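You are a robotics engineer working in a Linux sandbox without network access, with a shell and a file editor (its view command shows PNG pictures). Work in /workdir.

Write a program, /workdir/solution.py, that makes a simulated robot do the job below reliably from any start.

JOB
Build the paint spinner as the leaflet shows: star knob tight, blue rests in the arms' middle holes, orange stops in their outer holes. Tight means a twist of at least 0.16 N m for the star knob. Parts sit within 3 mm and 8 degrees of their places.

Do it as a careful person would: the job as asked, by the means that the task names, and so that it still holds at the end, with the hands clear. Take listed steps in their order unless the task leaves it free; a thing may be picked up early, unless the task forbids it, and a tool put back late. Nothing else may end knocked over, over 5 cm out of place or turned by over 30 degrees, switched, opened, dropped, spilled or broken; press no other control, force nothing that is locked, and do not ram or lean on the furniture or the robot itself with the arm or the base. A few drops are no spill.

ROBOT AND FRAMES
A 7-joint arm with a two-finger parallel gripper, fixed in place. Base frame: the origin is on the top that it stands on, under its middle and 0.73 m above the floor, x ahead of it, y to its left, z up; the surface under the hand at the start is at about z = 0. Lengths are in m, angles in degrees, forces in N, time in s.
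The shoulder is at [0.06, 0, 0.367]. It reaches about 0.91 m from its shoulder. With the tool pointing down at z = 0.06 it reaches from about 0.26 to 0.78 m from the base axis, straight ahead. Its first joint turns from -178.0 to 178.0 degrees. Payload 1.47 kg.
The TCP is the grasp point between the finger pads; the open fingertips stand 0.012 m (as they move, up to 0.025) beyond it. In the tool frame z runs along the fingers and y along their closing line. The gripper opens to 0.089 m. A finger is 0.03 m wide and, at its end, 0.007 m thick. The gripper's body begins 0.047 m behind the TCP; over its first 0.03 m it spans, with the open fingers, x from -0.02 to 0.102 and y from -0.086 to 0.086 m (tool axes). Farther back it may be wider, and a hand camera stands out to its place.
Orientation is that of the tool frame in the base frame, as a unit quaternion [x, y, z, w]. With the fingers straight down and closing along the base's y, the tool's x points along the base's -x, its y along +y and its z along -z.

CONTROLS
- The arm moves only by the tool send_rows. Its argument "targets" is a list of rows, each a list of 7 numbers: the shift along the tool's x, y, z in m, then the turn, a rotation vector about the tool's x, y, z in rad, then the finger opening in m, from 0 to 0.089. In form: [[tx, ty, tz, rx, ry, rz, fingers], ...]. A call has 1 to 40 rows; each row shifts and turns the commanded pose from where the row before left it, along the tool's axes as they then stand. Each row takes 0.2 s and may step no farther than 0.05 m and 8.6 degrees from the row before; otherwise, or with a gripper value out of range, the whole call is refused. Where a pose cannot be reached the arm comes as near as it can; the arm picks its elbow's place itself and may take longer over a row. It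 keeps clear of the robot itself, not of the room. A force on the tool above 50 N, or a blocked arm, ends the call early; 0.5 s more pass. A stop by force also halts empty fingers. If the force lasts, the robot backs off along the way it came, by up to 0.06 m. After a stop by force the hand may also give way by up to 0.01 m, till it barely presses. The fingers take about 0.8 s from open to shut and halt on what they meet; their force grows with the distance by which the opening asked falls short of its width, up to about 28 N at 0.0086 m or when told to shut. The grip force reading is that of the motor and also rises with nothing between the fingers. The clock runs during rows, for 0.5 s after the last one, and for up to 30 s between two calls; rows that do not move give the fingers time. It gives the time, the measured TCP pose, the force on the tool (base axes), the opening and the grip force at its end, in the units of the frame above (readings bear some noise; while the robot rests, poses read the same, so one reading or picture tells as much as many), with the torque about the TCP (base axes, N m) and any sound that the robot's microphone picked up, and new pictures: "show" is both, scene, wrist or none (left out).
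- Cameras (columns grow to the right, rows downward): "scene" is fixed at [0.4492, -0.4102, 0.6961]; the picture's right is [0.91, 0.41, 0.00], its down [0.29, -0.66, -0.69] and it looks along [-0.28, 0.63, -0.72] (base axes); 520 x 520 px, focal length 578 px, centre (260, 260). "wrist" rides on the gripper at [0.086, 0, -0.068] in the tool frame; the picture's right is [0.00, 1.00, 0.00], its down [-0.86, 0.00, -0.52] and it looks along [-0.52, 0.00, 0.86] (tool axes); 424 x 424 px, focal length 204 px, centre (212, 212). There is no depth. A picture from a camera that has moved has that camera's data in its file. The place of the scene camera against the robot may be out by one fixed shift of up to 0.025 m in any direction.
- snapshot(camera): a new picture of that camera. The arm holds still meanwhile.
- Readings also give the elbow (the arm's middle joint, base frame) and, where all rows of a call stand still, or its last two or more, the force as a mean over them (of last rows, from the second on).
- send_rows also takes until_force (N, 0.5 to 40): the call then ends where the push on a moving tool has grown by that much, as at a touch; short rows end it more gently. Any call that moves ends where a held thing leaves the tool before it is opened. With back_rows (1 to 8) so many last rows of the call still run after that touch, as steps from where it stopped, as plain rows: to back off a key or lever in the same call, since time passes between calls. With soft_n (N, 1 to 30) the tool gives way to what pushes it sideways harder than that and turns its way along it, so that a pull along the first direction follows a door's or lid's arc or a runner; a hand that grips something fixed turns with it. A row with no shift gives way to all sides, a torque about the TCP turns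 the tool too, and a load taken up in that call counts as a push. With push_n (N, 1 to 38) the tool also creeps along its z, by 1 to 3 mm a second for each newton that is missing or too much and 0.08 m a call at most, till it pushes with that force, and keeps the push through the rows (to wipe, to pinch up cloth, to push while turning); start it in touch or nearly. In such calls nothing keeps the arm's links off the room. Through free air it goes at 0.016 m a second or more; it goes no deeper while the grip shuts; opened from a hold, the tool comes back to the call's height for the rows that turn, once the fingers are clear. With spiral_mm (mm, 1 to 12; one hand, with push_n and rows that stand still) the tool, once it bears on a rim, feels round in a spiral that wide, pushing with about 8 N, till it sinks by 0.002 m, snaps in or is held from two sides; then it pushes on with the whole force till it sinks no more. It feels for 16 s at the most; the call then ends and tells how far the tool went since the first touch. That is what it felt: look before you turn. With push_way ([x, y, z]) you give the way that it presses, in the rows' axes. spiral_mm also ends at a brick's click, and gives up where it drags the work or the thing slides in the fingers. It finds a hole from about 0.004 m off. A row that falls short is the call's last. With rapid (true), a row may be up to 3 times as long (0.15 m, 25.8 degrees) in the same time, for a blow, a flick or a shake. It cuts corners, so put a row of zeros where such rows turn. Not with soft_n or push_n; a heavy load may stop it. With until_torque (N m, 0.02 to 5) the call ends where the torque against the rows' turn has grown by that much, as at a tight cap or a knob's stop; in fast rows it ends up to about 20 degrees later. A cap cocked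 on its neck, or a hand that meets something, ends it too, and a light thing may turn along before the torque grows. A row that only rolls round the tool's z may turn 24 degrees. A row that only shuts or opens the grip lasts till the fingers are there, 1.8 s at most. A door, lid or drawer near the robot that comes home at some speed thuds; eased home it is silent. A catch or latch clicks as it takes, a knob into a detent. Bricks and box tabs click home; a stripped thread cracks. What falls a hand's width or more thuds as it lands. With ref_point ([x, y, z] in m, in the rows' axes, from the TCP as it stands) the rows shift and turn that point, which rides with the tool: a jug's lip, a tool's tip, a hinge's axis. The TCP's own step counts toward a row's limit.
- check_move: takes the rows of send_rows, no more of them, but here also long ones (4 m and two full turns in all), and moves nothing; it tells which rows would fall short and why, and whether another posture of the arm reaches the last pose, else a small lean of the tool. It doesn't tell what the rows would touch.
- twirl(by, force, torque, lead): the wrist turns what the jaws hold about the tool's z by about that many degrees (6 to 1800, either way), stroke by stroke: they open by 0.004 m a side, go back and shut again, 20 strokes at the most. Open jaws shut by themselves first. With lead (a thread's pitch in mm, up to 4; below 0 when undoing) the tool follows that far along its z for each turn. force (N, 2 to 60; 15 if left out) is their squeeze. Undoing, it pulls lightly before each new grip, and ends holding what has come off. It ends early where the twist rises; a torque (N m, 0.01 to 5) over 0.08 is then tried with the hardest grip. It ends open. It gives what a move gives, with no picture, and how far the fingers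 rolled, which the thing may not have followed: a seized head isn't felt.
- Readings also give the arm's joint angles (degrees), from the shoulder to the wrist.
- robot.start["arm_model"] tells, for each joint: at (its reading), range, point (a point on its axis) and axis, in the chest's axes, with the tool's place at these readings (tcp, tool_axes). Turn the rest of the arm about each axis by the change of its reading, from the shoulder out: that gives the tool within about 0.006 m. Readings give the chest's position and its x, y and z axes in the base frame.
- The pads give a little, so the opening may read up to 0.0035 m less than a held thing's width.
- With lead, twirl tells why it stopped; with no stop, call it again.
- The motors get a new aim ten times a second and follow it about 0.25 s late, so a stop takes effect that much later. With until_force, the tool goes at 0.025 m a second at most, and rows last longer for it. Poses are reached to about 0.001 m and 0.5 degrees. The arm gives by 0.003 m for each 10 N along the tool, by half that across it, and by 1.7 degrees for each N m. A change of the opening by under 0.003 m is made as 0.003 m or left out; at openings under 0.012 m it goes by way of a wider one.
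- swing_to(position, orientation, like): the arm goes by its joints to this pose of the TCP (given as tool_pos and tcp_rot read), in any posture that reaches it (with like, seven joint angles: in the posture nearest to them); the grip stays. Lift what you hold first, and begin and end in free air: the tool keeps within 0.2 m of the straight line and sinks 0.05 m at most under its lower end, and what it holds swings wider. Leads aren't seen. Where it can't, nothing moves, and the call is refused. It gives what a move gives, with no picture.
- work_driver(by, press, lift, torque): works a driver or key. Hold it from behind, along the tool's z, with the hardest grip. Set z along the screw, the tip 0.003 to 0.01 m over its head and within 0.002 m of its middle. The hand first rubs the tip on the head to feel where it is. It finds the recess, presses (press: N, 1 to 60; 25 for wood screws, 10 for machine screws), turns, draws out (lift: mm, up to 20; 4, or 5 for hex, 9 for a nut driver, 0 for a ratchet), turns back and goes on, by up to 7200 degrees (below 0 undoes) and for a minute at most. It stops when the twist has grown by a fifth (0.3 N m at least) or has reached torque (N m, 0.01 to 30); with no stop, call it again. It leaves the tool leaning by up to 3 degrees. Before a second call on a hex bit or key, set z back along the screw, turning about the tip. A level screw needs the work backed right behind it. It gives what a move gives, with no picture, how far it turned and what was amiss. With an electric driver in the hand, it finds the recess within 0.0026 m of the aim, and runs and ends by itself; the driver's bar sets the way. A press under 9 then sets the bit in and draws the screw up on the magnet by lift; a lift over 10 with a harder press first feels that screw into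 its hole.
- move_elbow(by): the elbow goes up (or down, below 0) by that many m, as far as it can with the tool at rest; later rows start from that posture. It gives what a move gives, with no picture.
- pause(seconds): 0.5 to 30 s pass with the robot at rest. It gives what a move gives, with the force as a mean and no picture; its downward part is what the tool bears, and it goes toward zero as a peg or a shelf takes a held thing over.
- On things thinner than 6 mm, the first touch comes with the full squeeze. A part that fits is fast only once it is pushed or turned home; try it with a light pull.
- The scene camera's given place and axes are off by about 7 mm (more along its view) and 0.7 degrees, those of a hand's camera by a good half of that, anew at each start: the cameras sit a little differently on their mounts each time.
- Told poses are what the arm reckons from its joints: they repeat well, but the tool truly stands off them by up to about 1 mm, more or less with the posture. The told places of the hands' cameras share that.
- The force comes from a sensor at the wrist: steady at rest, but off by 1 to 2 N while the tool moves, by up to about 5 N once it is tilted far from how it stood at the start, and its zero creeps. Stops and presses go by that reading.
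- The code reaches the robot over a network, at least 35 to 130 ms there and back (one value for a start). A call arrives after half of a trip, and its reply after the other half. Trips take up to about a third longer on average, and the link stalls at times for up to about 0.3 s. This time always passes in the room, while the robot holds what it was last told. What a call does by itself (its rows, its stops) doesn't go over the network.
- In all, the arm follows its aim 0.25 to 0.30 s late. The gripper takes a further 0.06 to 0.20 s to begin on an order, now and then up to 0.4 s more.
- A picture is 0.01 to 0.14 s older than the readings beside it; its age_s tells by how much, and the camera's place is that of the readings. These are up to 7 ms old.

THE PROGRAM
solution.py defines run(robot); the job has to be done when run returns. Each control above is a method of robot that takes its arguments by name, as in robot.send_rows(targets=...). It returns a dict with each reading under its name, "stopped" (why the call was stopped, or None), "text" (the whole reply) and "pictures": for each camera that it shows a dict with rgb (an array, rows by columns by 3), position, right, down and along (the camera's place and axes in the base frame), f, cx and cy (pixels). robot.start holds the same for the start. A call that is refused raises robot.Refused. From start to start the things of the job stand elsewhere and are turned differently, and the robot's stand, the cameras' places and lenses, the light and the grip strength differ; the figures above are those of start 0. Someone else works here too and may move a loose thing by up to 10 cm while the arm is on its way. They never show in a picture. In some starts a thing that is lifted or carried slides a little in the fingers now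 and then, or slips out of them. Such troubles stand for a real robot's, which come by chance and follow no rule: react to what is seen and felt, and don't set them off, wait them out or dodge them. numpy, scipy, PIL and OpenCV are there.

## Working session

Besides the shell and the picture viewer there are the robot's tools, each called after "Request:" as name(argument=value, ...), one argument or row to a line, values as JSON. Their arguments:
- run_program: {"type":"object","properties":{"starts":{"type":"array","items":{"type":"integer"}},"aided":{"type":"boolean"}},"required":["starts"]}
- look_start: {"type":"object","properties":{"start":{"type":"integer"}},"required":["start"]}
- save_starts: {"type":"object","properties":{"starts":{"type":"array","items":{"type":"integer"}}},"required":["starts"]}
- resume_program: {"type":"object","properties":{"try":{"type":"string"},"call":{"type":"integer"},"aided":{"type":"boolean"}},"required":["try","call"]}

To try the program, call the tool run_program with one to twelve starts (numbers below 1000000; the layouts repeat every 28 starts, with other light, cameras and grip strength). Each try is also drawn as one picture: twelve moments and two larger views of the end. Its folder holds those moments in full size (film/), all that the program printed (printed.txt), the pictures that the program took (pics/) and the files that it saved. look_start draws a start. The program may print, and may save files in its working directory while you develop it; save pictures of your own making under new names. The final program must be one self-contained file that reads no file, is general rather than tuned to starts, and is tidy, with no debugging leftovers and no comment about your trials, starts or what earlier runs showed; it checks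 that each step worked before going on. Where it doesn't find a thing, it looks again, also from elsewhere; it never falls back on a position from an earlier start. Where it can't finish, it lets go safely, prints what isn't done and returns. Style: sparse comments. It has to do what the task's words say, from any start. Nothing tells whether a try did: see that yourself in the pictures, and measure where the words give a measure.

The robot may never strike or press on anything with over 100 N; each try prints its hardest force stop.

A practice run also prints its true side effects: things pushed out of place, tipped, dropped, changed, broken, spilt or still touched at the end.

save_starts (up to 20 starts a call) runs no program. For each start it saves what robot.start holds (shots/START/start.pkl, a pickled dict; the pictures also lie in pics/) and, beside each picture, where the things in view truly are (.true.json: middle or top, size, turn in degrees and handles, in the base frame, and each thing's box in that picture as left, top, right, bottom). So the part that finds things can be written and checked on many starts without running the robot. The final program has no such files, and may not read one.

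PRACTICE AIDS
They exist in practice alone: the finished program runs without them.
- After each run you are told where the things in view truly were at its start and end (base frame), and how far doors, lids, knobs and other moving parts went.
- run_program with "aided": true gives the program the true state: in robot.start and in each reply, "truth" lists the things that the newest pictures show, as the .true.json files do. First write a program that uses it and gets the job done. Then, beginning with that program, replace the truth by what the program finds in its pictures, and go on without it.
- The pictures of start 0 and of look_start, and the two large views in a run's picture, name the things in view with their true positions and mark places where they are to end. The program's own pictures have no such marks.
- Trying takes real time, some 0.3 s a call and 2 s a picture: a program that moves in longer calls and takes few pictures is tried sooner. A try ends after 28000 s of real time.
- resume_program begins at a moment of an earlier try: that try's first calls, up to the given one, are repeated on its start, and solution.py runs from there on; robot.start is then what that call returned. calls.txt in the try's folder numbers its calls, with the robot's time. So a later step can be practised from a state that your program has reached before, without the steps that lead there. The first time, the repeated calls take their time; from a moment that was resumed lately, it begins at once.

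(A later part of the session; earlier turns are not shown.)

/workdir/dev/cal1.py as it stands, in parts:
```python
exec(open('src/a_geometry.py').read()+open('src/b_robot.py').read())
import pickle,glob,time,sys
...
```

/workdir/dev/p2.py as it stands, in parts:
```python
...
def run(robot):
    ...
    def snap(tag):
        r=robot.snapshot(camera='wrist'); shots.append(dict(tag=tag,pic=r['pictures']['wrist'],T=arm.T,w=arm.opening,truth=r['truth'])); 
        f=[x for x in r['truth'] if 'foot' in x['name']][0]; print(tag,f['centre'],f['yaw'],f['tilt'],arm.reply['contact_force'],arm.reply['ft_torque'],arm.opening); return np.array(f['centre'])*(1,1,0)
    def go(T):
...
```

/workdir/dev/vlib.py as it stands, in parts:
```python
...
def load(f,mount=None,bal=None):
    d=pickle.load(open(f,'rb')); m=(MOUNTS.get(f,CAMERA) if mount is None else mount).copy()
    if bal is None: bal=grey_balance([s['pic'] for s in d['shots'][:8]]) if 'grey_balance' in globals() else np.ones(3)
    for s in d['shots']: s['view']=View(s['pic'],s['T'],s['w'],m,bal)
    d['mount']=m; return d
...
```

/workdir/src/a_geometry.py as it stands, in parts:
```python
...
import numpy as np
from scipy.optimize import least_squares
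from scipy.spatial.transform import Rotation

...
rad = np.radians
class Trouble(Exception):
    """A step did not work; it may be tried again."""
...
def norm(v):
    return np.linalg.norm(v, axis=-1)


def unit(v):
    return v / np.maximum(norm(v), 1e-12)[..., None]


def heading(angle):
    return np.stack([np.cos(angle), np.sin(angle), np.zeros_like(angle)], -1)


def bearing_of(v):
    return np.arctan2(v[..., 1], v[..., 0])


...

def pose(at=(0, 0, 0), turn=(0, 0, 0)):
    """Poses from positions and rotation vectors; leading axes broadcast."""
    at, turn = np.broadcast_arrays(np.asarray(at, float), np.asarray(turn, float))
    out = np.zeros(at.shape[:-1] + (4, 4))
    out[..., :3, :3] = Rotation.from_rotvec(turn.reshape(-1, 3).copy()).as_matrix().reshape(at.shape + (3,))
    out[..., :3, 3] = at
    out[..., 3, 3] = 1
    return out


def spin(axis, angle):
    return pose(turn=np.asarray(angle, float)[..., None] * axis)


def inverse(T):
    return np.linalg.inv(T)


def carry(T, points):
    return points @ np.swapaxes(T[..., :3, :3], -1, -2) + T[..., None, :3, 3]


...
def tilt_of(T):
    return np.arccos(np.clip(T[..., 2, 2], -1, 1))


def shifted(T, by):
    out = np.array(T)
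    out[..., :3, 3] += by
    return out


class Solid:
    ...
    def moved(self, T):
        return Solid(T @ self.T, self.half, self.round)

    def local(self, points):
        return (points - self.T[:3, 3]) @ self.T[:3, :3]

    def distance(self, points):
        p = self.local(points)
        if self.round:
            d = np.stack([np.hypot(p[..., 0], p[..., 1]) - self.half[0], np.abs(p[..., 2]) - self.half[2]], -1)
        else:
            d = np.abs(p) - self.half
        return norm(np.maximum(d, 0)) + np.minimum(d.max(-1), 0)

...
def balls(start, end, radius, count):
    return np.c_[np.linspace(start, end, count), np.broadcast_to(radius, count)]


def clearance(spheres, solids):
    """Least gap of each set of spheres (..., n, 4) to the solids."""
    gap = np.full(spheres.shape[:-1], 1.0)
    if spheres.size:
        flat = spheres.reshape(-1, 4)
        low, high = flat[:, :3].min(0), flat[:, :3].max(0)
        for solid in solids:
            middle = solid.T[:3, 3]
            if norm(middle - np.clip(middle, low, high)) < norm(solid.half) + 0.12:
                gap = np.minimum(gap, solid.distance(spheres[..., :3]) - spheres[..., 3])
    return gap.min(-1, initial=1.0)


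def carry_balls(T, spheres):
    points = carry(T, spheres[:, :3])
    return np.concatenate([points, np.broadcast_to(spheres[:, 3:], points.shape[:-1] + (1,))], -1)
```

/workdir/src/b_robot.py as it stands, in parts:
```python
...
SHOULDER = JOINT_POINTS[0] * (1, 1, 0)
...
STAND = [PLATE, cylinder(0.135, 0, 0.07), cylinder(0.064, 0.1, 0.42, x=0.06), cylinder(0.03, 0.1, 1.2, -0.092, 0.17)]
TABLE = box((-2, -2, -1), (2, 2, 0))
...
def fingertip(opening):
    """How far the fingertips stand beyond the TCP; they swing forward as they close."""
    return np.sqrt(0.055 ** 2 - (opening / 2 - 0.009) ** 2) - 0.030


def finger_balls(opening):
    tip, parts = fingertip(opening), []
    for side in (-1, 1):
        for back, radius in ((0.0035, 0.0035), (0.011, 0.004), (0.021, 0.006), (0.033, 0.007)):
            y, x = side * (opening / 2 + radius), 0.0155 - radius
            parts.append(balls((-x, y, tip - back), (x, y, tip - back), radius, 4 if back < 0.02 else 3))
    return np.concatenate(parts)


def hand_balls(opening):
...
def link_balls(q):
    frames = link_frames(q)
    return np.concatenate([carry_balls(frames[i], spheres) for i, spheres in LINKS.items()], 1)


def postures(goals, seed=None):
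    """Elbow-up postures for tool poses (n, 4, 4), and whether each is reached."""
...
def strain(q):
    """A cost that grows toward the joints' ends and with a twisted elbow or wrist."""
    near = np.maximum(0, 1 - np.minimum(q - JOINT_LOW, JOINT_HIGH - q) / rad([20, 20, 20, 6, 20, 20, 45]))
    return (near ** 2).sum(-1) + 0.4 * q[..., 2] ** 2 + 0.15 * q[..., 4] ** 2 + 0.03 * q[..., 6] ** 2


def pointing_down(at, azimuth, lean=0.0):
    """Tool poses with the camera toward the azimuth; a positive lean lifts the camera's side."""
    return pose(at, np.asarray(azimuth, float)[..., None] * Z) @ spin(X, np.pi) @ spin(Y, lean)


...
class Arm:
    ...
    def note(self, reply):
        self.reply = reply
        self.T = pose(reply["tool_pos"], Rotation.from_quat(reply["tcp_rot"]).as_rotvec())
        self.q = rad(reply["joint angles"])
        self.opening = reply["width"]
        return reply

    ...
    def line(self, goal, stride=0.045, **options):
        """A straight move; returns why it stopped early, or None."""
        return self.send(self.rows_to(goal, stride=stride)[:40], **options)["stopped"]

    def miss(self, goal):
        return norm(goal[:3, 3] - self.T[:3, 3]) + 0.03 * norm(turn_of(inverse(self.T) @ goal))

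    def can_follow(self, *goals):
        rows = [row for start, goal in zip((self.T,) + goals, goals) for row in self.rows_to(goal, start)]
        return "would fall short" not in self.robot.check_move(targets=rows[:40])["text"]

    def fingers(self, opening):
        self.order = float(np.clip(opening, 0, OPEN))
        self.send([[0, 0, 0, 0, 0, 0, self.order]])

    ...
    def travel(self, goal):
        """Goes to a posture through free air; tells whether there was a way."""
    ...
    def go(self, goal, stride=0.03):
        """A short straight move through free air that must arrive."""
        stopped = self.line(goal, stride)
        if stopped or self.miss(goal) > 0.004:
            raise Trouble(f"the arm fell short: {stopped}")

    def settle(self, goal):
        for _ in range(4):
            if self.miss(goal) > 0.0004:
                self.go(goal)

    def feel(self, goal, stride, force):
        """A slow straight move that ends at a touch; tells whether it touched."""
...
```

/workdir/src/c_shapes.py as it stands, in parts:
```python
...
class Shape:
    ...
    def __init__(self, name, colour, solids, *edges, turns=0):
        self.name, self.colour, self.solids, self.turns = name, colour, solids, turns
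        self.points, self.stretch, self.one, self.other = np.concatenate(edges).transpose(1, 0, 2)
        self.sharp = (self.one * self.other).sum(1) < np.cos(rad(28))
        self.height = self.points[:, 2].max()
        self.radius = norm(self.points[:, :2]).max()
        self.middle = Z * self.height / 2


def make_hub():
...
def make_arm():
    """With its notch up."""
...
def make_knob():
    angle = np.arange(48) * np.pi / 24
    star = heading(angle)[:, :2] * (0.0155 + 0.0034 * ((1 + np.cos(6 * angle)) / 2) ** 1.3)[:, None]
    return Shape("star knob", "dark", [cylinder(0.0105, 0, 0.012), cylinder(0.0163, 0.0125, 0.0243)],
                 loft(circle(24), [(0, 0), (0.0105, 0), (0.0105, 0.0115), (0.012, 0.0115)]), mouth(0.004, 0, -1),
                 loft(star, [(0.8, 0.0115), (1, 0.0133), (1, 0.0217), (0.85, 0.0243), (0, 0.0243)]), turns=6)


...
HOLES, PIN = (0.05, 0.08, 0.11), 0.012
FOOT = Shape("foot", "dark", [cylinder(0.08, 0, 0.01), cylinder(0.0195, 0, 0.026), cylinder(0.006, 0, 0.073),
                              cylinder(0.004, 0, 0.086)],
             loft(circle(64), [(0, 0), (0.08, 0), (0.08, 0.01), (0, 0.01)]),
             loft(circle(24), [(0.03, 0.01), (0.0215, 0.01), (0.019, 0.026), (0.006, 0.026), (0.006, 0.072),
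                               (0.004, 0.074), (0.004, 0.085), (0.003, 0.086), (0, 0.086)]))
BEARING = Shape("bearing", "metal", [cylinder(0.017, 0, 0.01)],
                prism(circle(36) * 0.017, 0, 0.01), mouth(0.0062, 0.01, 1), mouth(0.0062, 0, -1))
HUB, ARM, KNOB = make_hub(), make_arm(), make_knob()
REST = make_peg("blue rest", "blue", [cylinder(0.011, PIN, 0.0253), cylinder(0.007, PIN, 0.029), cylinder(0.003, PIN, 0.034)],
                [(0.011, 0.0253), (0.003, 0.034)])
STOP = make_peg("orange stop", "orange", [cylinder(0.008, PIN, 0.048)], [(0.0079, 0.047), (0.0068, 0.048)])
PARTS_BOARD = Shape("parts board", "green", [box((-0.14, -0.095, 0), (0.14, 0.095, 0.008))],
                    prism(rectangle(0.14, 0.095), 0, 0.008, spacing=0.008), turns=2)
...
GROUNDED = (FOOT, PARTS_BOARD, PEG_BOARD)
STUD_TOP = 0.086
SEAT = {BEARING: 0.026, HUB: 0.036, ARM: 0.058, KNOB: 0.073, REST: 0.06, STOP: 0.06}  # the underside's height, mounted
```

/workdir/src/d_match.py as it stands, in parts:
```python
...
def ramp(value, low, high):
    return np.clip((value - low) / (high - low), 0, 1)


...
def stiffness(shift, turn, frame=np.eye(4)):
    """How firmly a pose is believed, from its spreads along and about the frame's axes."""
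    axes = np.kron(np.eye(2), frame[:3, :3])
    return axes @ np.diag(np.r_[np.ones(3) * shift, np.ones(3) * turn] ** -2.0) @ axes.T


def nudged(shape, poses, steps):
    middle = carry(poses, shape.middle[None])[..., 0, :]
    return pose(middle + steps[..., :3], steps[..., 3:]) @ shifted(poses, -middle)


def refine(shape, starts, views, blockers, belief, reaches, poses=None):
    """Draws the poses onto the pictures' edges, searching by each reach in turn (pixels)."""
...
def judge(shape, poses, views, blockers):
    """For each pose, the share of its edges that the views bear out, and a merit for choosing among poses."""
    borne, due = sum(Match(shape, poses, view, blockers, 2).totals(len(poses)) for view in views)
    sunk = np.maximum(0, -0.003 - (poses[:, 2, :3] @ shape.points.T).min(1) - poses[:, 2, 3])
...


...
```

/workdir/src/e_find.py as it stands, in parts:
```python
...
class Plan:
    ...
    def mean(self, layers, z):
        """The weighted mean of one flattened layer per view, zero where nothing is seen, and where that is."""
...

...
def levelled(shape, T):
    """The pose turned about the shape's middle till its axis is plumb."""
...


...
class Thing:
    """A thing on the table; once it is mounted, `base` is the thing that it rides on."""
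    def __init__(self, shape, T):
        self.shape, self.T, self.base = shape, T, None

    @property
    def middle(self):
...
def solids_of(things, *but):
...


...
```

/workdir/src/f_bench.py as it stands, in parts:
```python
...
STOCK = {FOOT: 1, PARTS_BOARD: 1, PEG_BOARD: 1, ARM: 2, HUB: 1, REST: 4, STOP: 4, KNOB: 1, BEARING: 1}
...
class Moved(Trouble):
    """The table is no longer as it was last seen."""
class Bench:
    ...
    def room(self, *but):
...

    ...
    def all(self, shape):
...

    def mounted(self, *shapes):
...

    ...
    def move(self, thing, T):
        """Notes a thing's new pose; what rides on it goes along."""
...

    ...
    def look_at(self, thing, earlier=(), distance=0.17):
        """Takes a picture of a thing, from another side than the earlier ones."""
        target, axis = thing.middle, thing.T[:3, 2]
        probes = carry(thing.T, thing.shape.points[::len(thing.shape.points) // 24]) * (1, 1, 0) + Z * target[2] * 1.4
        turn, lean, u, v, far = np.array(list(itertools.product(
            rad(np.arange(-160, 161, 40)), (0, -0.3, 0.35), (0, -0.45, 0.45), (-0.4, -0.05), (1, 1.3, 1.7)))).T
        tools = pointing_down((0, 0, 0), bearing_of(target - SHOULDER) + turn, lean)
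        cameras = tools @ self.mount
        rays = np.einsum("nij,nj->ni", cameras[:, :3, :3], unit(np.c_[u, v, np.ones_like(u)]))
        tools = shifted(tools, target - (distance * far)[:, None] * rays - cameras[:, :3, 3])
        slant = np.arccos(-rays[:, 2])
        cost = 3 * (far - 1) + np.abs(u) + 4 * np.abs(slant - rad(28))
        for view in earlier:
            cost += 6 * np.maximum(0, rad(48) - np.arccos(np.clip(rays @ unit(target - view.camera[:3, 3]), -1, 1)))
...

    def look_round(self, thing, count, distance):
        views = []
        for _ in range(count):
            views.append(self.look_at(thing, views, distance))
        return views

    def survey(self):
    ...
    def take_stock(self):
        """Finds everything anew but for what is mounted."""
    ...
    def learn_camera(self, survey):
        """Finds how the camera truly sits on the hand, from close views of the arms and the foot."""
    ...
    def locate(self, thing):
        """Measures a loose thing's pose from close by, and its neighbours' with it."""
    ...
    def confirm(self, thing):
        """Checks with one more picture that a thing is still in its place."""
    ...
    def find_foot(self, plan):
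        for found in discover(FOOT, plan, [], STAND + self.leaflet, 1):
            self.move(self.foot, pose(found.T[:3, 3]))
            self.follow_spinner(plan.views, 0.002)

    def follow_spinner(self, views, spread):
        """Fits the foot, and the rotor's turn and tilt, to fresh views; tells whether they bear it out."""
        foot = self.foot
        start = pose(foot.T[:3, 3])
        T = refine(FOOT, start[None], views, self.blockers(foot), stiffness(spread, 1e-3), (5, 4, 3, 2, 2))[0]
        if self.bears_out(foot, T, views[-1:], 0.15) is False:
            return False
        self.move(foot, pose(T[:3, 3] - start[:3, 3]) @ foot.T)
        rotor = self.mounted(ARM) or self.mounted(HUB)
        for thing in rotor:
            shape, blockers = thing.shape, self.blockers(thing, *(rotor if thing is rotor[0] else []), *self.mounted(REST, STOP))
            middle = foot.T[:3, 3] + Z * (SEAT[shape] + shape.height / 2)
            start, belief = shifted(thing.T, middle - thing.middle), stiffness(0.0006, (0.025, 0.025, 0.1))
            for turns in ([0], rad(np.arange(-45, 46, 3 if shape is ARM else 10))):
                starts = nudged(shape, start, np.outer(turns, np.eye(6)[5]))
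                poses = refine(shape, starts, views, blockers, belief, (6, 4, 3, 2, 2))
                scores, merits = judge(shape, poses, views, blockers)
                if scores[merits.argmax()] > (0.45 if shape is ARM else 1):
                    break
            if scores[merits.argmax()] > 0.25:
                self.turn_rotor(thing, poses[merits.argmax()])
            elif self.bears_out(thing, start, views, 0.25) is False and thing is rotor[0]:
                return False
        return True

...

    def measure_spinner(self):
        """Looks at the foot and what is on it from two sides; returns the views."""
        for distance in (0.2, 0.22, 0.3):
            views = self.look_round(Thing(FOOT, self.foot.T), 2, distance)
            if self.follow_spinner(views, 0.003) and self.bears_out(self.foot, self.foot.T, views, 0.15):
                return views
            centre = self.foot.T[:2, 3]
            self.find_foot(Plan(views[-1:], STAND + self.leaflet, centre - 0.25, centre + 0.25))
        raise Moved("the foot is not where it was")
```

View /workdir/pics/fing.png

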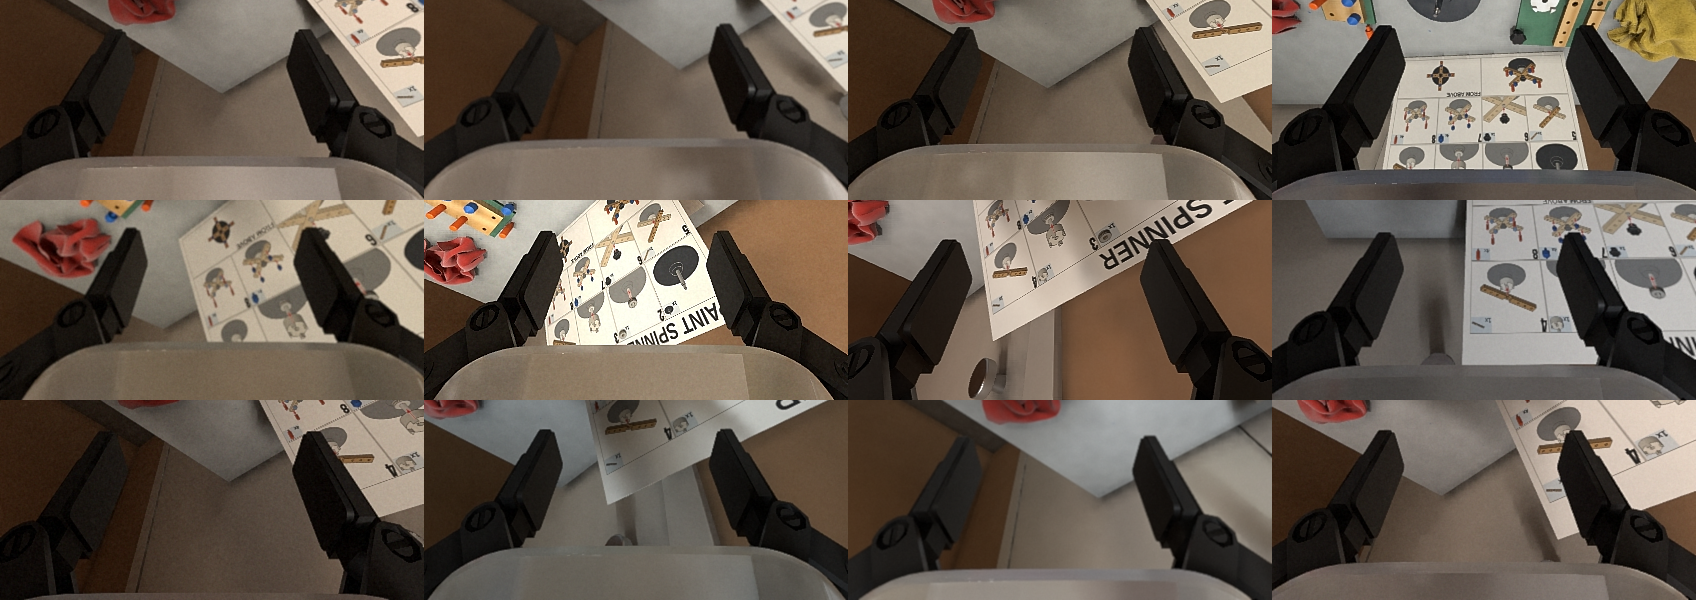

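```bash
cd /workdir && python3 - <<'E'
import re
s=open('src/a_geometry.py').read()
s=s.replace("from scipy.optimize import least_squares\n","")
old=s[s.index("def clearance("):s.index("def carry_balls")]
new='''def clearance(spheres, solids, horizon=0.05):
    """Least gap of each set of spheres (sets, n, 4) to the solids, as far as the horizon."""
    gap = np.full(len(spheres), horizon)
    if spheres.size:
        middle = spheres[..., :3].mean(1)
        size = (norm(spheres[..., :3] - middle[:, None]) + spheres[..., 3]).max(1)
        for solid in solids:
            near = solid.distance(middle) - size < gap
            if near.any():
                gap[near] = np.minimum(gap[near], (solid.distance(spheres[near, :, :3]) - spheres[near, :, 3]).min(1))
    return gap


'''
s=s.replace(old,new)
s=s.replace('''def pose(at=''','''def grid(*axes):
    return np.array(list(itertools.product(*axes)), float).T


def pose(at=''')
open('src/a_geometry.py','w').write(s)

s=open('src/b_robot.py').read()
s=s.replace("for back, radius in ((0.0035, 0.0035), (0.011, 0.004), (0.021, 0.006), (0.033, 0.007)):\n            y, x = side * (opening / 2 + radius), 0.0155 - radius\n",
"for back, radius in ((0.0015, 0.0015), (0.0035, 0.0035), (0.011, 0.004), (0.021, 0.006), (0.033, 0.007)):\n            y, x = side * (opening / 2 + max(radius, 0.003)), 0.0155 - radius\n")
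open('src/b_robot.py','w').write(s)

s=open('src/c_shapes.py').read()
s=s.replace('''        self.middle = Z * self.height / 2
''','''        self.middle = Z * self.height / 2
        self.balls = np.array([[*solid.T[:3, 3], np.hypot(solid.half[0], solid.half[2])] for solid in solids[:2]])
''')
s=s.replace('''HUB, ARM, KNOB = make_hub(), make_arm(), make_knob()
''','''HUB, ARM, KNOB = make_hub(), make_arm(), make_knob()
ARM.balls = balls((-0.112, 0, 0.007), (0.112, 0, 0.007), 0.016, 13)
''')
open('src/c_shapes.py','w').write(s)
E
cat > src/g_holds.py <<'E'
# ---------------------------------------------------------------- choosing how to hold a thing

WIDTH = {FOOT: 0.012, BEARING: 0.034, HUB: 0.055, ARM: 0.028, KNOB: 0.035, REST: 0.022, STOP: 0.016}
BANDS = {BEARING: (0, 0.01), HUB: (0, 0.022), KNOB: (0.013, 0.022), REST: (PIN, 0.0253), STOP: (PIN, 0.047)}
BITES = {BEARING: (0.005,), HUB: (0.011,), KNOB: (0.0175,), REST: (0.018, 0.022), STOP: (0.022, 0.031, 0.04)}
SPINS = spin(Z, rad(np.arange(0, 360, 15)))


def grips_on(width, point, x, depth, azimuth, lean):
    """Poses in the tool frame that put a point of the thing between the pads, that deep behind their tips."""
    return pose(np.c_[x, 0 * x, fingertip(width) - depth]) @ inverse(pointing_down(point, azimuth, lean))


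def round_holds(width, band, heights, azimuths=(0,)):
    """Grips, and their costs, on a round body that the pads can touch within a band along its axis."""
    height, x, depth, azimuth, lean = grid(heights, (0, -0.005, 0.005, -0.01, 0.01), (0.0005, 0.003, 0.007),
                                           azimuths, rad(np.arange(-180, 180, 15)))
    grips = grips_on(width, np.outer(height, Z), x, depth, azimuth, lean)
    axis = carry(grips, np.outer(np.linspace(*band, 40), Z))
    behind = fingertip(width) - axis[..., 2]
    inset = np.minimum(0.0155 - np.abs(axis[..., 0]), behind) * (behind < 0.022)
    length, inset = (inset > 0.0005).mean(1) * np.ptp(band), inset.max(1)
    firm = (length > 0.004) & (inset > 0.0035)
    return grips[firm], 0.01 / length[firm] + 0.008 / inset[firm] + 40 * np.abs(x[firm])


def holds_on(shape):
    if shape is ARM:
        along, depth, azimuth, side, lean = grid((0.045, 0.055), (0.0045, 0.002, -0.0005), (0, np.pi), (0, np.pi),
                                                 rad([0, -8, 8, -16, 16]))
        grips = grips_on(WIDTH[ARM], np.outer(along, X) + shape.middle, 0 * along, depth, azimuth, side + lean)
        return grips, 60 * (along - 0.045) + 200 * (0.0045 - depth) + 3 * np.abs(lean) + 1.5 * (grips[:, 0, 3] < 0)
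    return round_holds(WIDTH[shape], BANDS[shape], BITES[shape], rad(np.arange(0, 90, 15)) if shape is HUB else (0,))


def alike(shape, T):
    """The poses in which a thing looks the same to the fingers."""
    if shape in (ARM, HUB):
        return T @ SPINS[::len(SPINS) // shape.turns]
    across = carry(inverse(T), np.array([Z, 0 * Z]))
    poses = T @ spin(Z, bearing_of(across[0] - across[1]) * (abs(T[2, 2]) < 0.99)) @ SPINS
    return np.r_[poses, poses @ pose(2 * shape.middle, X * np.pi)] if shape is BEARING else poses


def way_out(tools, rise):
    """The hand leaves a place straight up by the rise, and then up and back."""
    lifted = shifted(tools, np.multiply.outer(rise, Z))
    return lifted, shifted(lifted, 0.04 * unit(Z - tools[..., :3, 2]))


class Access:
    """The cost of having the hand on a thing, for each of its places and each grip."""

    def __init__(self, width, places, grips, solids, rise, costs=0.0, least=0.0012):
        self.width, self.places, self.rise, self.least = width, places, rise, least
        self.solids = STAND + [TABLE] + solids
        self.tools = places[:, None] @ inverse(grips)
        down, aslant = -self.tools[..., 2, 2], np.abs(self.tools[..., 2, 1])
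        self.cost = np.where((down > 0.2) & (aslant < 0.6), np.reshape(costs, (-1, 1)) + 3 * (1 - down) + 2 * aslant, np.inf)
        self.checked = np.zeros(len(grips), bool)
        self.opening, self.q = np.full(self.cost.shape, width + 0.007), np.zeros(self.cost.shape + (7,))

    def gaps(self, tools, spheres):
        return clearance(carry_balls(tools, spheres), self.solids, 0.02)

    def check(self, batch):
        """Adds, for some of the grips, what the room and the arm's reach make them cost."""
        self.checked[batch] = True
        narrow, wide = self.width + 0.007, self.width + 0.014
        whole_hand = np.r_[finger_balls(wide), hand_balls(wide)]

        def live():
            place, grip = np.nonzero(np.isfinite(self.cost[:, batch]))
            return place, batch[grip]

        for spheres, share, least, ample in ((np.r_[finger_balls(self.width), finger_balls(narrow)], 0, self.least, 0.003),
                                             (hand_balls(wide), 0, 0.003, 0.014),
                                             (np.r_[finger_balls(narrow), hand_balls(wide)], 0.4, self.least, 0.004),
                                             (whole_hand, 1, self.least, 0.005)):
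            i = live()
            gap = self.gaps(shifted(self.tools[i], share * self.rise * Z), spheres)
            self.cost[i] += np.where(gap < least, np.inf, 2 * ramp(gap, ample, least) ** 2)
        i = live()
        if not len(i[0]):
            return
        tools = self.tools[i]
        roomy = np.minimum(self.gaps(tools, finger_balls(wide)), self.gaps(shifted(tools, 0.4 * self.rise * Z), finger_balls(wide))) \
            > np.minimum(0.002, self.gaps(tools, finger_balls(narrow)) - 0.0003)
        self.opening[i] = np.where(roomy, wide, narrow)
        lifted, away = way_out(tools, self.rise)
        q, fine = postures(tools)
        cost = strain(q) + 1.5 * ~roomy
        fine &= clearance(link_balls(q)[:, 3:], self.solids) > 0.008
        for T in (lifted, away):
            q, reached = postures(T, q)
            fine &= reached
        fine &= (self.gaps(away, whole_hand) > 0.006) & (clearance(link_balls(q)[:, 3:], self.solids) > 0.008)
        self.cost[i] += np.where(fine, cost + strain(q), np.inf)
        self.q[i] = q

    def best(self, grip):
        return self.cost[:, grip].argmin(), grip


def cheapest(costs, *ends):
    """The grip that costs least over all ends of a carry, or None if none serves them all."""
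    def totals():
        return costs + sum(end.cost.min(0) + ~end.checked for end in ends)

    while np.isfinite(totals().min()):
        unchecked = ~np.all([end.checked for end in ends], 0)
        order = np.argsort(totals())
        if not unchecked[order[0]]:
            return order[0]
        batch = order[unchecked[order]][:16]
        for end in ends:
            end.check(batch[np.isfinite(totals()[batch]) & ~end.checked[batch]])
    return None

E
cat > src/h_build.py <<'E'
# ---------------------------------------------------------------- building

ORDER = (BEARING, HUB, ARM, KNOB, REST, STOP)
PEG_HOLE = {REST: HOLES[1], STOP: HOLES[2]}
ARM_TOP = 0.072


def entry_of(shape):
    """The height of a part's underside where it meets the stud or its hole."""
    return ARM_TOP if shape in PEG_HOLE else STUD_TOP


def underside(shape, T):
    return carry(T, np.array([0 * Z, Z * shape.height]))[:, 2].min()


class Builder(Bench):
    def __init__(self, robot):
        super().__init__(robot)
        self.cross = 0.0
        self.surveyed = self.stocked = False

    def due(self):
        return next((shape for shape in ORDER if len(self.mounted(shape)) < STOCK[shape]), None)

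    def seats(self, shape):
        """The poses in which the next part of a shape may be mounted, what it then rides on, and a cost for each."""
        centre = self.foot.T[:3, 3] + Z * SEAT[shape]
        if shape in PEG_HOLE:
            poses, bases = [], []
            for arm, side in itertools.product(self.mounted(ARM), (1, -1)):
                along = side * arm.T[:3, 0]
                hole = (arm.middle + PEG_HOLE[shape] * along + 0.007 * arm.T[:3, 2] * np.sign(arm.T[2, 2])) * (1, 1, 0)
                if all(norm((peg.middle - hole)[:2]) > 0.012 for peg in self.mounted(shape)):
                    poses += list(pose(hole + Z * centre[2], Z * bearing_of(along)) @ SPINS[::2])
                    bases += [arm] * len(SPINS[::2])
            return np.array(poses), bases, np.resize(np.abs(SPINS[::2, 1, 0]), len(poses))
        if shape is ARM:
            hub, first = self.mounted(HUB)[0], self.mounted(ARM)
            poses = pose(centre, Z * bearing_of((first or [hub])[0].T[:3, 0])) @ SPINS[::6]
            poses = poses[1::2] @ pose(2 * ARM.middle, X * np.pi) if first else poses
            return poses, [hub] * len(poses), np.zeros(len(poses))
        poses = pose(centre, Z * self.cross) @ SPINS[::6 if shape is HUB else 1]
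        return poses, [self.foot] * len(poses), np.zeros(len(poses))

    def seat_access(self, thing, grips, least=0.0012):
        shape = thing.shape
        places, _, costs = self.seats(shape)
        slack = 0.002 if shape in PEG_HOLE else 0
        rise = entry_of(shape) + 0.025 - SEAT[shape] - slack
        access = Access(WIDTH[shape], shifted(places, Z * slack), grips, self.room(thing), rise, costs, least)
        if shape is KNOB:
            access.cost[:, (grips[:, 2, 2] > -np.cos(rad(5))) | (np.abs(grips[:, 0, 3]) > 0.0035)] = np.inf
        return access

    def pick_access(self, thing, grips):
        on_spinner = underside(thing.shape, thing.T) > 0.02 and norm((thing.middle - self.foot.middle)[:2]) < 0.13
        rise = max(0.02, on_spinner * (entry_of(thing.shape) + 0.012 - underside(thing.shape, thing.T)))
        return Access(WIDTH[thing.shape], alike(thing.shape, thing.T), grips, self.room(thing), rise)

    def free_spots(self, thing):
        """A few roomy places on the table, among the things that stand on it, or on the parts board."""
        corners = np.concatenate([carry(t.T, t.shape.points) for t in self.things if t.shape in GROUNDED])
        hull = cv2.convexHull(np.float32(corners[:, :2]))
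        spots = grid(np.arange(-0.3, 0.8, 0.02), np.arange(-0.8, 0.8, 0.02), [0]).T
        spots = spots[[cv2.pointPolygonTest(hull, (x, y), True) > 0.03 for x, y, _ in spots]]
        boards = self.all(PARTS_BOARD)
        gaps = np.min([solid.distance(spots + Z * z) for solid in STAND + self.room(thing, *boards) for z in (0.01, 0.06)], 0)
        for board in boards:
            outside = (np.abs(board.solids[0].local(spots)) - board.solids[0].half)[:, :2].max(1)
            spots[outside < 0, 2], gaps = PARTS_BOARD.height, np.minimum(gaps, np.abs(outside) + 0.02 * (outside < 0))
        merit = np.minimum(gaps, 0.09) - 0.25 * np.abs(norm(spots - SHOULDER) - 0.45) - (gaps < 0.045)
        chosen = []
        for spot in spots[np.argsort(-merit)[:(merit > -0.5).sum()]]:
            if len(chosen) < 3 and all(norm(spot - other) > 0.09 for other in chosen):
                chosen.append(spot)
        return chosen

    def resting_places(self, thing):
        """Groups of alike poses in which a thing may be put down, and a cost for each group."""
        shape = thing.shape
        if shape is ARM:
            return [(alike(shape, thing.home), 0)]
        ways = [(np.eye(4), 3 * (shape in PEG_HOLE))]
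        if shape is not BEARING:
            ways += [(turn @ spin(Y, np.pi / 2), 0) for turn in SPINS[::3]]
        groups = []
        for spot, (way, cost) in itertools.product(self.free_spots(thing), ways):
            T = way @ pose(-shape.middle)
            poses = alike(shape, shifted(T, spot - Z * carry(T, shape.points)[:, 2].min()))
            groups.append((poses[::1 if shape is HUB else 2 if way[2, 2] > 0.5 else 12], cost))
        return groups

    def rest_access(self, thing, groups, grips, least=0.0012):
        if not groups:
            raise Trouble(f"no room to put the {thing.shape.name} down")
        places, costs = zip(*[(T, cost) for poses, cost in groups for T in poses])
        return Access(WIDTH[thing.shape], shifted(np.array(places), Z * 0.001), grips, self.room(thing), 0.025, costs, least)

    def approach(self, access, choose):
        """Travels to the start of the cheapest way in that the arm can follow; returns its (place, grip)."""
        for _ in range(8):
            grip = choose()
            if grip is None:
                break
            i = access.best(grip)
            if not self.held:
                self.arm.fingers(access.opening[i])
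            if self.arm.travel(access.q[i]) and self.arm.can_follow(way_out(access.tools[i], access.rise)[0], access.tools[i]):
                return i
            access.cost[norm(access.q - access.q[i]) < 0.15] = np.inf
        return None

    def leave(self, rise):
        lifted, away = way_out(self.arm.T, rise)
        self.arm.go(lifted, 0.008)
        self.arm.go(away)

    def grasp(self, thing, access, choose):
        """Closes the fingers on a thing; returns the chosen (place, grip)."""
        i = self.approach(access, choose)
        if i is None:
            raise Trouble(f"no way to take the {thing.shape.name}")
        before = thing.T
        self.confirm(thing)
        change = thing.T @ inverse(before)
        tool = change @ access.tools[i]
        self.retreat = way_out(tool, access.rise)[0]
        if self.arm.feel(self.retreat, 0.005, 8) or self.arm.feel(shifted(tool, Z * 0.004), 0.004, 6):
            raise Trouble(f"the fingers met something on their way to the {thing.shape.name}")
        self.arm.settle(shifted(tool, Z * 0.004), 0.0006)
        if self.arm.feel(tool, 0.002, 5):
            self.arm.line(shifted(self.arm.T, Z * 0.001))
        self.arm.fingers(0)
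        if abs(self.arm.opening - access.width) > 0.0045:
            self.arm.fingers(access.opening[i])
            raise Trouble(f"the fingers missed the {thing.shape.name}")
        drift = (inverse(self.arm.T) @ tool)[:3, 3] * (1, 0, 1)
        self.grip = pose(drift) @ inverse(access.tools[i]) @ access.places[i[0]]
        return i

    def pick(self, thing, access, choose):
        if underside(thing.shape, thing.T) < 0.03:
            thing.home = thing.T
        self.grasp(thing, access, choose)
        self.held, self.arm.load = thing, carry_balls(self.grip, thing.shape.balls)
        self.leave(access.rise)
        self.retreat = None

    def release(self, rise):
        thing, self.held = self.held, None
        thing.T, self.arm.load = self.arm.T @ self.grip, self.arm.load[:0]
        self.arm.fingers(max(self.arm.order, self.arm.opening + 0.008))
        self.leave(rise)
        self.retreat = None

    def holding(self):
        """Whether the thing that was picked is still between the fingers; if not, it is looked for anew."""
        if self.held and self.arm.opening < 0.4 * WIDTH[self.held.shape]:
            self.held, self.arm.load, self.stocked = None, self.arm.load[:0], False
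        return bool(self.held)

    def measure_grip(self, view):
        """Fits the held thing's pose in the hand, allowing for its having slid or swung."""
        if not self.holding():
            raise Moved("the part slipped out of the fingers")
        shape, blockers, tool = self.held.shape, self.blockers(self.held), view.tool
        pad = pose(Z * (fingertip(self.arm.opening) - 0.006))
        x, z, pitch = grid((0, -0.005, 0.005), (0, -0.004, 0.004, 0.009), rad([0, -8, 8, -18, 18, -32, 32]))
        slipped = tool @ pad @ pose(np.c_[x, 0 * x, z], np.outer(pitch, Y)) @ inverse(pad) @ self.grip
        spread = (0.004, 0.04, 0.004) if shape is ARM else (0.03, 0.04, 0.04)
        poses = refine(shape, slipped, [view], blockers, stiffness((0.0015, 0.0008, 0.0012), spread, tool), (5, 4, 3, 2, 2))
        scores, merits = judge(shape, poses, [view], blockers)
        best = scores.argmax() if scores.max() > scores[0] + 0.08 else 0
        if scores[best] < 0.2:
            raise Trouble(f"the {shape.name} can't be made out in the hand")
        self.grip, self.held.T = inverse(tool) @ poses[best], poses[best]
        self.arm.load = carry_balls(self.grip, shape.balls)

    def put_down(self, groups):
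        thing = self.held
        access = self.rest_access(thing, groups, self.grip[None], -0.001)
        i = self.approach(access, lambda: cheapest(0, access))
        if i is None:
            raise Trouble(f"no way to put the {thing.shape.name} down")
        self.retreat = way_out(access.tools[i], access.rise)[0]
        if not self.arm.feel(self.retreat, 0.005, 4) and not self.arm.feel(shifted(access.tools[i], Z * 0.005), 0.003, 3):
            self.arm.feel(shifted(access.tools[i], -Z * 0.006), 0.001, 2)
        self.release(access.rise)

    def regrasp(self, thing, grips, costs, pick, seat):
        """Puts a thing down so that it can be taken with a grip that serves its seat, or nearer to that."""
        groups = self.resting_places(thing)
        rest, everything = self.rest_access(thing, groups, grips), np.arange(len(grips))
        for end in (pick, seat):
            end.check(everything[~end.checked])
        first, second = costs + pick.cost.min(0), costs + seat.cost.min(0)
        rest.check(everything[np.isfinite(first) | np.isfinite(second)])
        options = []
        for (poses, _), cost in zip(groups, np.split(rest.cost, np.cumsum([len(poses) for poses, _ in groups])[:-1])):
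            nearer = tilt_of(poses[0]) < tilt_of(thing.T) - 0.5
            then = min((second + cost.min(0)).min(), 40 + 10 * tilt_of(poses[0]) if nearer else np.inf)
            options.append(first + cost.min(0) + then)
        options = np.array(options)

        def choose():
            best = np.where(np.isfinite(pick.cost.min(0)), options.min(0), np.inf)
            return best.argmin() if np.isfinite(best.min()) else None

        self.pick(thing, pick, choose)
        grip = choose()
        self.measure_grip(self.view())
        self.put_down([(poses, option[grip]) for (poses, _), option in zip(groups, options) if np.isfinite(option[grip])])

    def fetch(self, thing):
        """Picks a part up with a grip in which it can be mounted."""
        grips, costs = holds_on(thing.shape)
        for _ in range(4):
            self.locate(thing)
            if thing.shape is ARM and (thing.T[2, 2] < 0) != bool(self.mounted(ARM)):
                raise Trouble("this arm lies the other way up")
            pick, seat = self.pick_access(thing, grips), self.seat_access(thing, grips)
            if cheapest(costs, pick, seat) is not None:
                return self.pick(thing, pick, lambda: cheapest(costs, pick, seat))
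            self.regrasp(thing, grips, costs, pick, seat)
        raise Trouble(f"no grip serves to mount the {thing.shape.name}")

    def hover(self):
        """Brings the held part over a seat and measures both; returns the seat's number."""
        for _ in range(4):
            access = self.seat_access(self.held, self.grip[None], -0.0005)
            i = self.approach(access, lambda: cheapest(0, access))
            if i is None:
                break
            self.retreat = None
            if not self.arm.feel(way_out(access.tools[i], access.rise)[0], 0.005, 5):
                view, before = self.view(), self.seats(self.held.shape)[0][i[0]]
                self.measure_grip(view)
                if self.follow_spinner([view], 0.0015):
                    tool = self.seats(self.held.shape)[0][i[0]] @ inverse(self.grip)
                    if self.arm.miss(shifted(tool, Z * access.rise)) < 0.009:
                        return i[0]
                    continue
            self.arm.go(shifted(self.arm.T, Z * 0.04))
            self.measure_spinner()
        raise Trouble(f"no way to bring the {self.held.shape.name} to its seat")

    def height_over(self, seat):
        return ((self.arm.T @ self.grip)[2, 3] - seat[2, 3])

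    def lower(self, seat, offset):
        """Lowers the held part onto a seat; tells whether it got there."""
        shape, arm = self.held.shape, self.arm
        tool, entry = shifted(seat, offset) @ inverse(self.grip), entry_of(shape) - SEAT[shape]
        self.retreat = shifted(tool, Z * (entry + 0.025))
        above = shifted(tool, Z * (entry + (0.007 if shape in PEG_HOLE else 0.004)))
        if arm.feel(above, 0.004, 4):
            return False
        arm.settle(above, 0.0003)
        if shape is KNOB:
            return arm.feel(tool, 0.001, 3) and self.height_over(seat) < entry + 0.002
        if shape in PEG_HOLE:
            arm.feel(shifted(tool, -Z * 0.001), 0.0015, 2.5)
            return self.height_over(seat) < 0.0032
        touched = arm.feel(shifted(tool, Z * (entry - 0.016)), 0.0015, 3)
        if touched and self.height_over(seat) > entry - 0.005:
            return False
        for turn in rad([0, 0, 2, -4, 6, -8, 10, -12]):
            if touched:
                arm.robot.pause(seconds=0.5)
                give = np.clip(np.array(arm.reply["contact_force"]) * (1, 1, 0) * 2e-4, -0.001, 0.001)
                about = pose(seat[:3, 3], Z * turn * (shape is ARM)) @ pose(-seat[:3, 3])
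                arm.line(shifted(about @ arm.T, give + Z * 0.002))
            touched = arm.feel(shifted(arm.T, -Z * max(0, self.height_over(seat) - 0.004)), 0.003, 4) \
                or arm.feel(shifted(arm.T, -Z * (self.height_over(seat) + 0.001)), 0.0015, 3)
            if self.height_over(seat) < 0.003:
                return True
        return False

    def tighten(self, seat):
        for _ in range(7):
            reply = self.arm.note(self.robot.twirl(by=720, lead=1.25, torque=0.25))
            self.arm.order = self.arm.opening
            if "rose to the torque" in reply["text"]:
                return self.height_over(seat) < 0.004
        return False

    def find_on_seat(self, thing, seat, views):
        """Measures how high a part sits over its seat; None if it is not there at all."""
        shape, blockers = thing.shape, self.blockers(thing)
        starts = nudged(shape, seat, np.outer((0, 0.003, 0.006, 0.009, 0.013, 0.018, 0.026, 0.038, 0.05), np.eye(6)[2]))
        poses = refine(shape, starts, views, blockers, stiffness((0.0008, 0.0008, 0.0015), (0.02, 0.02, 0.05)), (4, 3, 2, 2))
        scores = judge(shape, poses, views, blockers)[0]
        best = scores.argmax() if scores.max() > scores[0] + 0.05 else 0
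        if scores[best] > 0.25:
            thing.T = poses[best]
            return thing.T[2, 3] - seat[2, 3]
        return None

    def seat_of(self, thing, base):
        """Where a part that was let go over its base belongs, as the base now stands."""
        shape = thing.shape
        if shape in PEG_HOLE:
            side = np.sign((thing.middle - base.middle) @ base.T[:3, 0])
            up = base.T if base.T[2, 2] > 0 else base.T @ pose(2 * ARM.middle, X * np.pi)
            return up @ pose((side * PEG_HOLE[shape], 0, ARM.height - PIN))
        T = levelled(shape, thing.T)
        return shifted(T, self.foot.T[:3, 3] + Z * SEAT[shape] + shape.middle - carry(T, shape.middle[None])[0])

    def sits(self, thing, base, views):
        if not self.follow_spinner(views, 0.0015):
            return False
        height = self.find_on_seat(thing, self.seat_of(thing, base), views)
        return height is not None and abs(height) < 0.0022

    def mount_part(self, thing):
        shape = thing.shape
        self.fetch(thing)
        for along, across in ((0, 0), (0, 0), (1, 0), (-1, 0), (0, 1), (0, -1)):
            i = self.hover()
            seats, bases, _ = self.seats(shape)
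            side = unit(self.arm.T[:3, 1] * (1, 1, 0))
            if self.lower(seats[i], 0.0018 * (along * np.cross(side, Z) + across * side)):
                break
            self.back_off()
        else:
            raise Trouble(f"the {shape.name} does not go in")
        if shape is KNOB and not self.tighten(seats[i]):
            self.arm.note(self.robot.twirl(by=-1800, lead=-1.25))
            raise Trouble("the star knob does not come tight")
        self.release(entry_of(shape) + 0.02 - SEAT[shape])
        if not (shape in PEG_HOLE and self.sits(thing, bases[i], [self.view()])):
            if not self.sits(thing, bases[i], self.measure_spinner(thing)):
                raise Moved(f"the {shape.name} does not sit in its place")
        thing.base = bases[i]

    def spinner_gaps(self, centres, yaws):
        """The room that the finished spinner, and the hand over it, would have with each centre and turn."""
        spoke = np.r_[balls((0.03, 0, 0.066), (0.112, 0, 0.066), 0.017, 5), [[0.11, 0, 0.105, 0.02], [0.1, 0, 0.15, 0.03]]]
        ring = carry_balls(SPINS[::2], np.array([[0.09, 0, 0.19, 0.03]])).reshape(-1, 4)
        outline = np.r_[carry_balls(SPINS[::6], spoke).reshape(-1, 4), ring]
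        return clearance(carry_balls(pose(centres, np.outer(yaws, Z)), outline), STAND + self.leaflet + self.cloths, 0.04)

    def site(self):
        """The best shift of the foot and turn of the cross, with a preference for leaving the foot alone."""
        here, rotor = self.foot.T[:3, 3] * (1, 1, 0), self.mounted(ARM) or self.mounted(HUB)
        steps = np.r_[np.arange(0.016, 0.05, 0.0075), np.arange(0.06, 0.15, 0.015)]
        far, way = np.c_[[0, 0], grid(steps, rad(np.arange(0, 360, 15)))]
        shifts = far[:, None] * heading(way)
        loose = [thing for thing in self.things if thing is not self.foot and not thing.base]
        path = np.array([balls(here + Z * 0.005, here + shift + Z * 0.005, 0.08, 6) for shift in shifts])
        low = solids_of(loose) + self.cloths + self.leaflet + STAND[1:2]
        squeeze = np.max([np.minimum(0.008, clearance(path[:1], [solid]) - 0.0005) - clearance(path, [solid]) for solid in low], 0)
        cost = np.where(squeeze > 0.006, np.inf, 300 * np.maximum(squeeze, 0) + 4 * (far > 0) + 20 * far + 6 * (far > 0.048))
        yaws = np.array([bearing_of(rotor[0].T[:3, 0])]) if rotor else rad(np.arange(0, 90, 5))
        centres, turns, cost = np.repeat(here + shifts, len(yaws), 0), np.tile(yaws, len(shifts)), np.repeat(cost, len(yaws))
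        gaps = self.spinner_gaps(centres, turns)
        cost += 40 * ramp(gaps, 0.004, -0.02) + 9 * ramp(gaps, 0.018, 0.002) ** 2 + ramp(gaps, 0.04, 0)
        tips = centres[:, None] + HOLES[2] * heading(turns[:, None] + np.arange(4) * np.pi / 2)
        cost += 2 * ramp(norm(tips - SHOULDER).min(1), 0.25, 0.15) + 10 * ramp(norm(tips - SHOULDER).max(1), 0.68, 0.78)
        for thing in loose:
            if thing.shape in (KNOB, REST, STOP):
                cost += 4 * ramp(norm((tips - thing.middle)[..., :2]).min(1), 0.07, 0.02) ** 2
        return centres[cost.argmin()] - here, turns[cost.argmin()]

    def make_room(self):
        """Slides the foot by its spindle if the arms would not have room where it stands."""
        for _ in range(3):
            shift, self.cross = self.site()
            if norm(shift) < 0.001:
                return
            self.measure_spinner()
            shift, self.cross = self.site()
            if norm(shift) > 0.001:
                self.slide_foot(shift)
                self.measure_spinner()

    def slide_foot(self, shift):
        foot = self.foot
        top = max([0.03] + [SEAT[thing.shape] + thing.shape.height for thing in self.mounted(BEARING, HUB, ARM)])
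        width, band = (WIDTH[KNOB], (0.086, 0.095)) if self.mounted(KNOB) else (WIDTH[FOOT], (top, STUD_TOP))
        grips, costs = round_holds(width, band, (band[0] + 0.005, band[0] + 0.01), bearing_of(shift) + rad([90, -90]))
        grips = grips @ pose(-foot.T[:3, 3]) @ foot.T
        solids = self.room(foot, *self.mounted())
        riders = solids_of(self.mounted(), *self.mounted(KNOB)) + foot.solids[:2]
        ends = [Access(width, shifted(foot.T, by)[None], grips, solids + [solid.moved(pose(by)) for solid in riders],
                       STUD_TOP + 0.02 - band[0]) for by in (0 * shift, shift)]
        i = self.grasp(foot, ends[0], lambda: cheapest(costs, *ends))
        start = self.arm.T
        self.arm.feel(shifted(start, shift + 0.003 * unit(shift)), 0.004, 25)
        self.arm.fingers(width + 0.016)
        self.move(foot, shifted(foot.T, (self.arm.T - start)[:3, 3] * (1, 1, 0) - 0.003 * unit(shift)))
        self.leave(ends[0].rise)
        self.retreat = None

    def back_off(self):
        """Leaves a tight place straight upward."""
        if self.retreat is not None and self.retreat[2, 3] > self.arm.T[2, 3]:
            self.arm.line(shifted(self.arm.T, Z * (self.retreat[2, 3] - self.arm.T[2, 3])), 0.008)
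        self.retreat = None

    def recover(self):
        """Ends with the hand empty and in free air."""
        self.back_off()
        self.arm.note(self.robot.pause(seconds=1))
        if self.holding():
            self.put_down(self.resting_places(self.held))

    def next_part(self, shape):
        loose = [thing for thing in self.all(shape) if not thing.base]
        if not loose:
            raise Moved(f"a {shape.name} is missing")
        if shape is ARM:
            return min(loose, key=lambda thing: thing.tries + 1.5 * ((thing.T[2, 2] < 0) != bool(self.mounted(ARM))))
        return min(loose, key=lambda thing: (thing.tries, round(thing.T[2, 2], 1), -norm(thing.middle - self.foot.middle)))

    def inspect(self):
        """Looks the finished spinner over; tells whether all pegs still sit in it."""
        views = self.measure_spinner()
        views += self.look_round(self.foot, 2, 0.24, views)
        for thing in self.mounted(REST, STOP):
            if not self.sits(thing, thing.base, views):
                thing.base, self.stocked = None, False
        return self.due() is None

    def step(self):
        """Does the next thing that is due; tells whether the job is done."""
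        if not self.surveyed:
            self.arm.line(shifted(self.arm.T, Z * max(0, 0.37 - self.arm.T[2, 3])))
        if not self.stocked:
            views = self.take_stock()
            if not self.surveyed:
                self.learn_camera(views)
            self.surveyed = self.stocked = True
        shape = self.due()
        if shape is None:
            return self.inspect()
        if shape is not KNOB:
            self.make_room()
        thing = self.next_part(shape)
        thing.tries += 1
        self.mount_part(thing)
        return False

    def build(self):
        self.retreat, troubles = None, 0
        while troubles < 30:
            try:
                if self.held or self.retreat is not None:
                    self.recover()
                if self.step():
                    break
            except (Trouble, self.robot.Refused) as trouble:
                print(f"Trying again: {trouble}")
                self.stocked &= not isinstance(trouble, Moved)
                troubles += 1
        self.finish()

    def finish(self):
        try:
            self.recover()
        except (Trouble, self.robot.Refused):
            self.arm.feel(shifted(self.arm.T, -Z * self.arm.T[2, 3]), 0.003, 3)
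            self.arm.fingers(self.arm.opening + 0.01)
        self.arm.line(shifted(self.arm.T, Z * max(0, 0.25 - self.arm.T[2, 3])))
        missing = [f"{STOCK[shape] - len(self.mounted(shape))} {shape.name}" for shape in ORDER
                   if len(self.mounted(shape)) < STOCK[shape]]
        print(f"Not mounted: {', '.join(missing)}." if missing else "The paint spinner is built.")


def run(robot):
    Builder(robot).build()
E
python3 - <<'E'
s=open('/workdir/src/b_robot.py').read()
s=s.replace('''    def settle(self, goal):
        for _ in range(4):
            if self.miss(goal) > 0.0004:
                self.go(goal)
''','''    def settle(self, goal, within):
        for _ in range(4):
            if norm(goal[:3, 3] - self.T[:3, 3]) > within:
                self.go(goal)
''')
open('/workdir/src/b_robot.py','w').write(s)
s=open('/workdir/src/e_find.py').read()
s=s.replace("self.shape, self.T, self.base = shape, T, None\n","self.shape, self.T, self.base = shape, T, None\n        self.home, self.tries = T, 0\n")
open('/workdir/src/e_find.py','w').write(s)
s=open('/workdir/src/f_bench.py').read()
s=s.replace('''    def look_round(self, thing, count, distance):
        views = []
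        for _ in range(count):
            views.append(self.look_at(thing, views, distance))
        return views
''','''    def look_round(self, thing, count, distance, earlier=()):
        views = []
        for _ in range(count):
            views.append(self.look_at(thing, [*earlier, *views], distance))
        return views
''')
s=s.replace("    def measure_spinner(self):","    def measure_spinner(self, part=None):")
s=s.replace("self.look_round(Thing(FOOT, self.foot.T), 2, distance)","self.look_round(part or self.foot, 2, distance)")
s=s.replace('''        start = pose(foot.T[:3, 3])
        T = refine(FOOT, start[None], views, self.blockers(foot), stiffness(spread, 1e-3), (5, 4, 3, 2, 2))[0]
''','''        start = pose(foot.T[:3, 3] * (1, 1, 0))
        T = refine(FOOT, start[None], views, self.blockers(foot), stiffness((spread, spread, 0.0007), 1e-3), (5, 4, 3, 2, 2))[0]
''')
s=s.replace("self.move(foot, pose(T[:3, 3] - start[:3, 3]) @ foot.T)","self.move(foot, pose(T[:3, 3] - foot.T[:3, 3]) @ foot.T)")
s=s.replace("            self.move(self.foot, pose(found.T[:3, 3]))\n","            self.move(self.foot, pose(found.T[:3, 3] - self.foot.T[:3, 3]) @ self.foot.T)\n")
s=s.replace("turn, lean, u, v, far = np.array(list(itertools.product(\n            rad(np.arange(-160, 161, 40)), (0, -0.3, 0.35), (0, -0.45, 0.45), (-0.4, -0.05), (1, 1.3, 1.7)))).T",
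"turn, lean, u, v, far = grid(rad(np.arange(-160, 161, 40)), (0, -0.3, 0.35), (0, -0.45, 0.45), (-0.4, -0.05), (1, 1.3, 1.7))")
open('/workdir/src/f_bench.py','w').write(s)
E
cat runs/013_start1/pics/004_wrist.json; wc -l src/*
```

```text
{"position": [0.2271, 0.0977, 0.2178], "right": [-1.0, 0.0013, -0.0031], "down": [-0.0005, 0.8571, 0.5152], "along": [0.0034, 0.5152, -0.8571], "f": 203.9, "cx": 212.0, "cy": 212.0, "age_s": 0.039}  150 src/a_geometry.py
  228 src/b_robot.py
  115 src/c_shapes.py
  184 src/d_match.py
  287 src/e_find.py
  226 src/f_bench.py
  119 src/g_holds.py
  472 src/h_build.py
 1781 total
```

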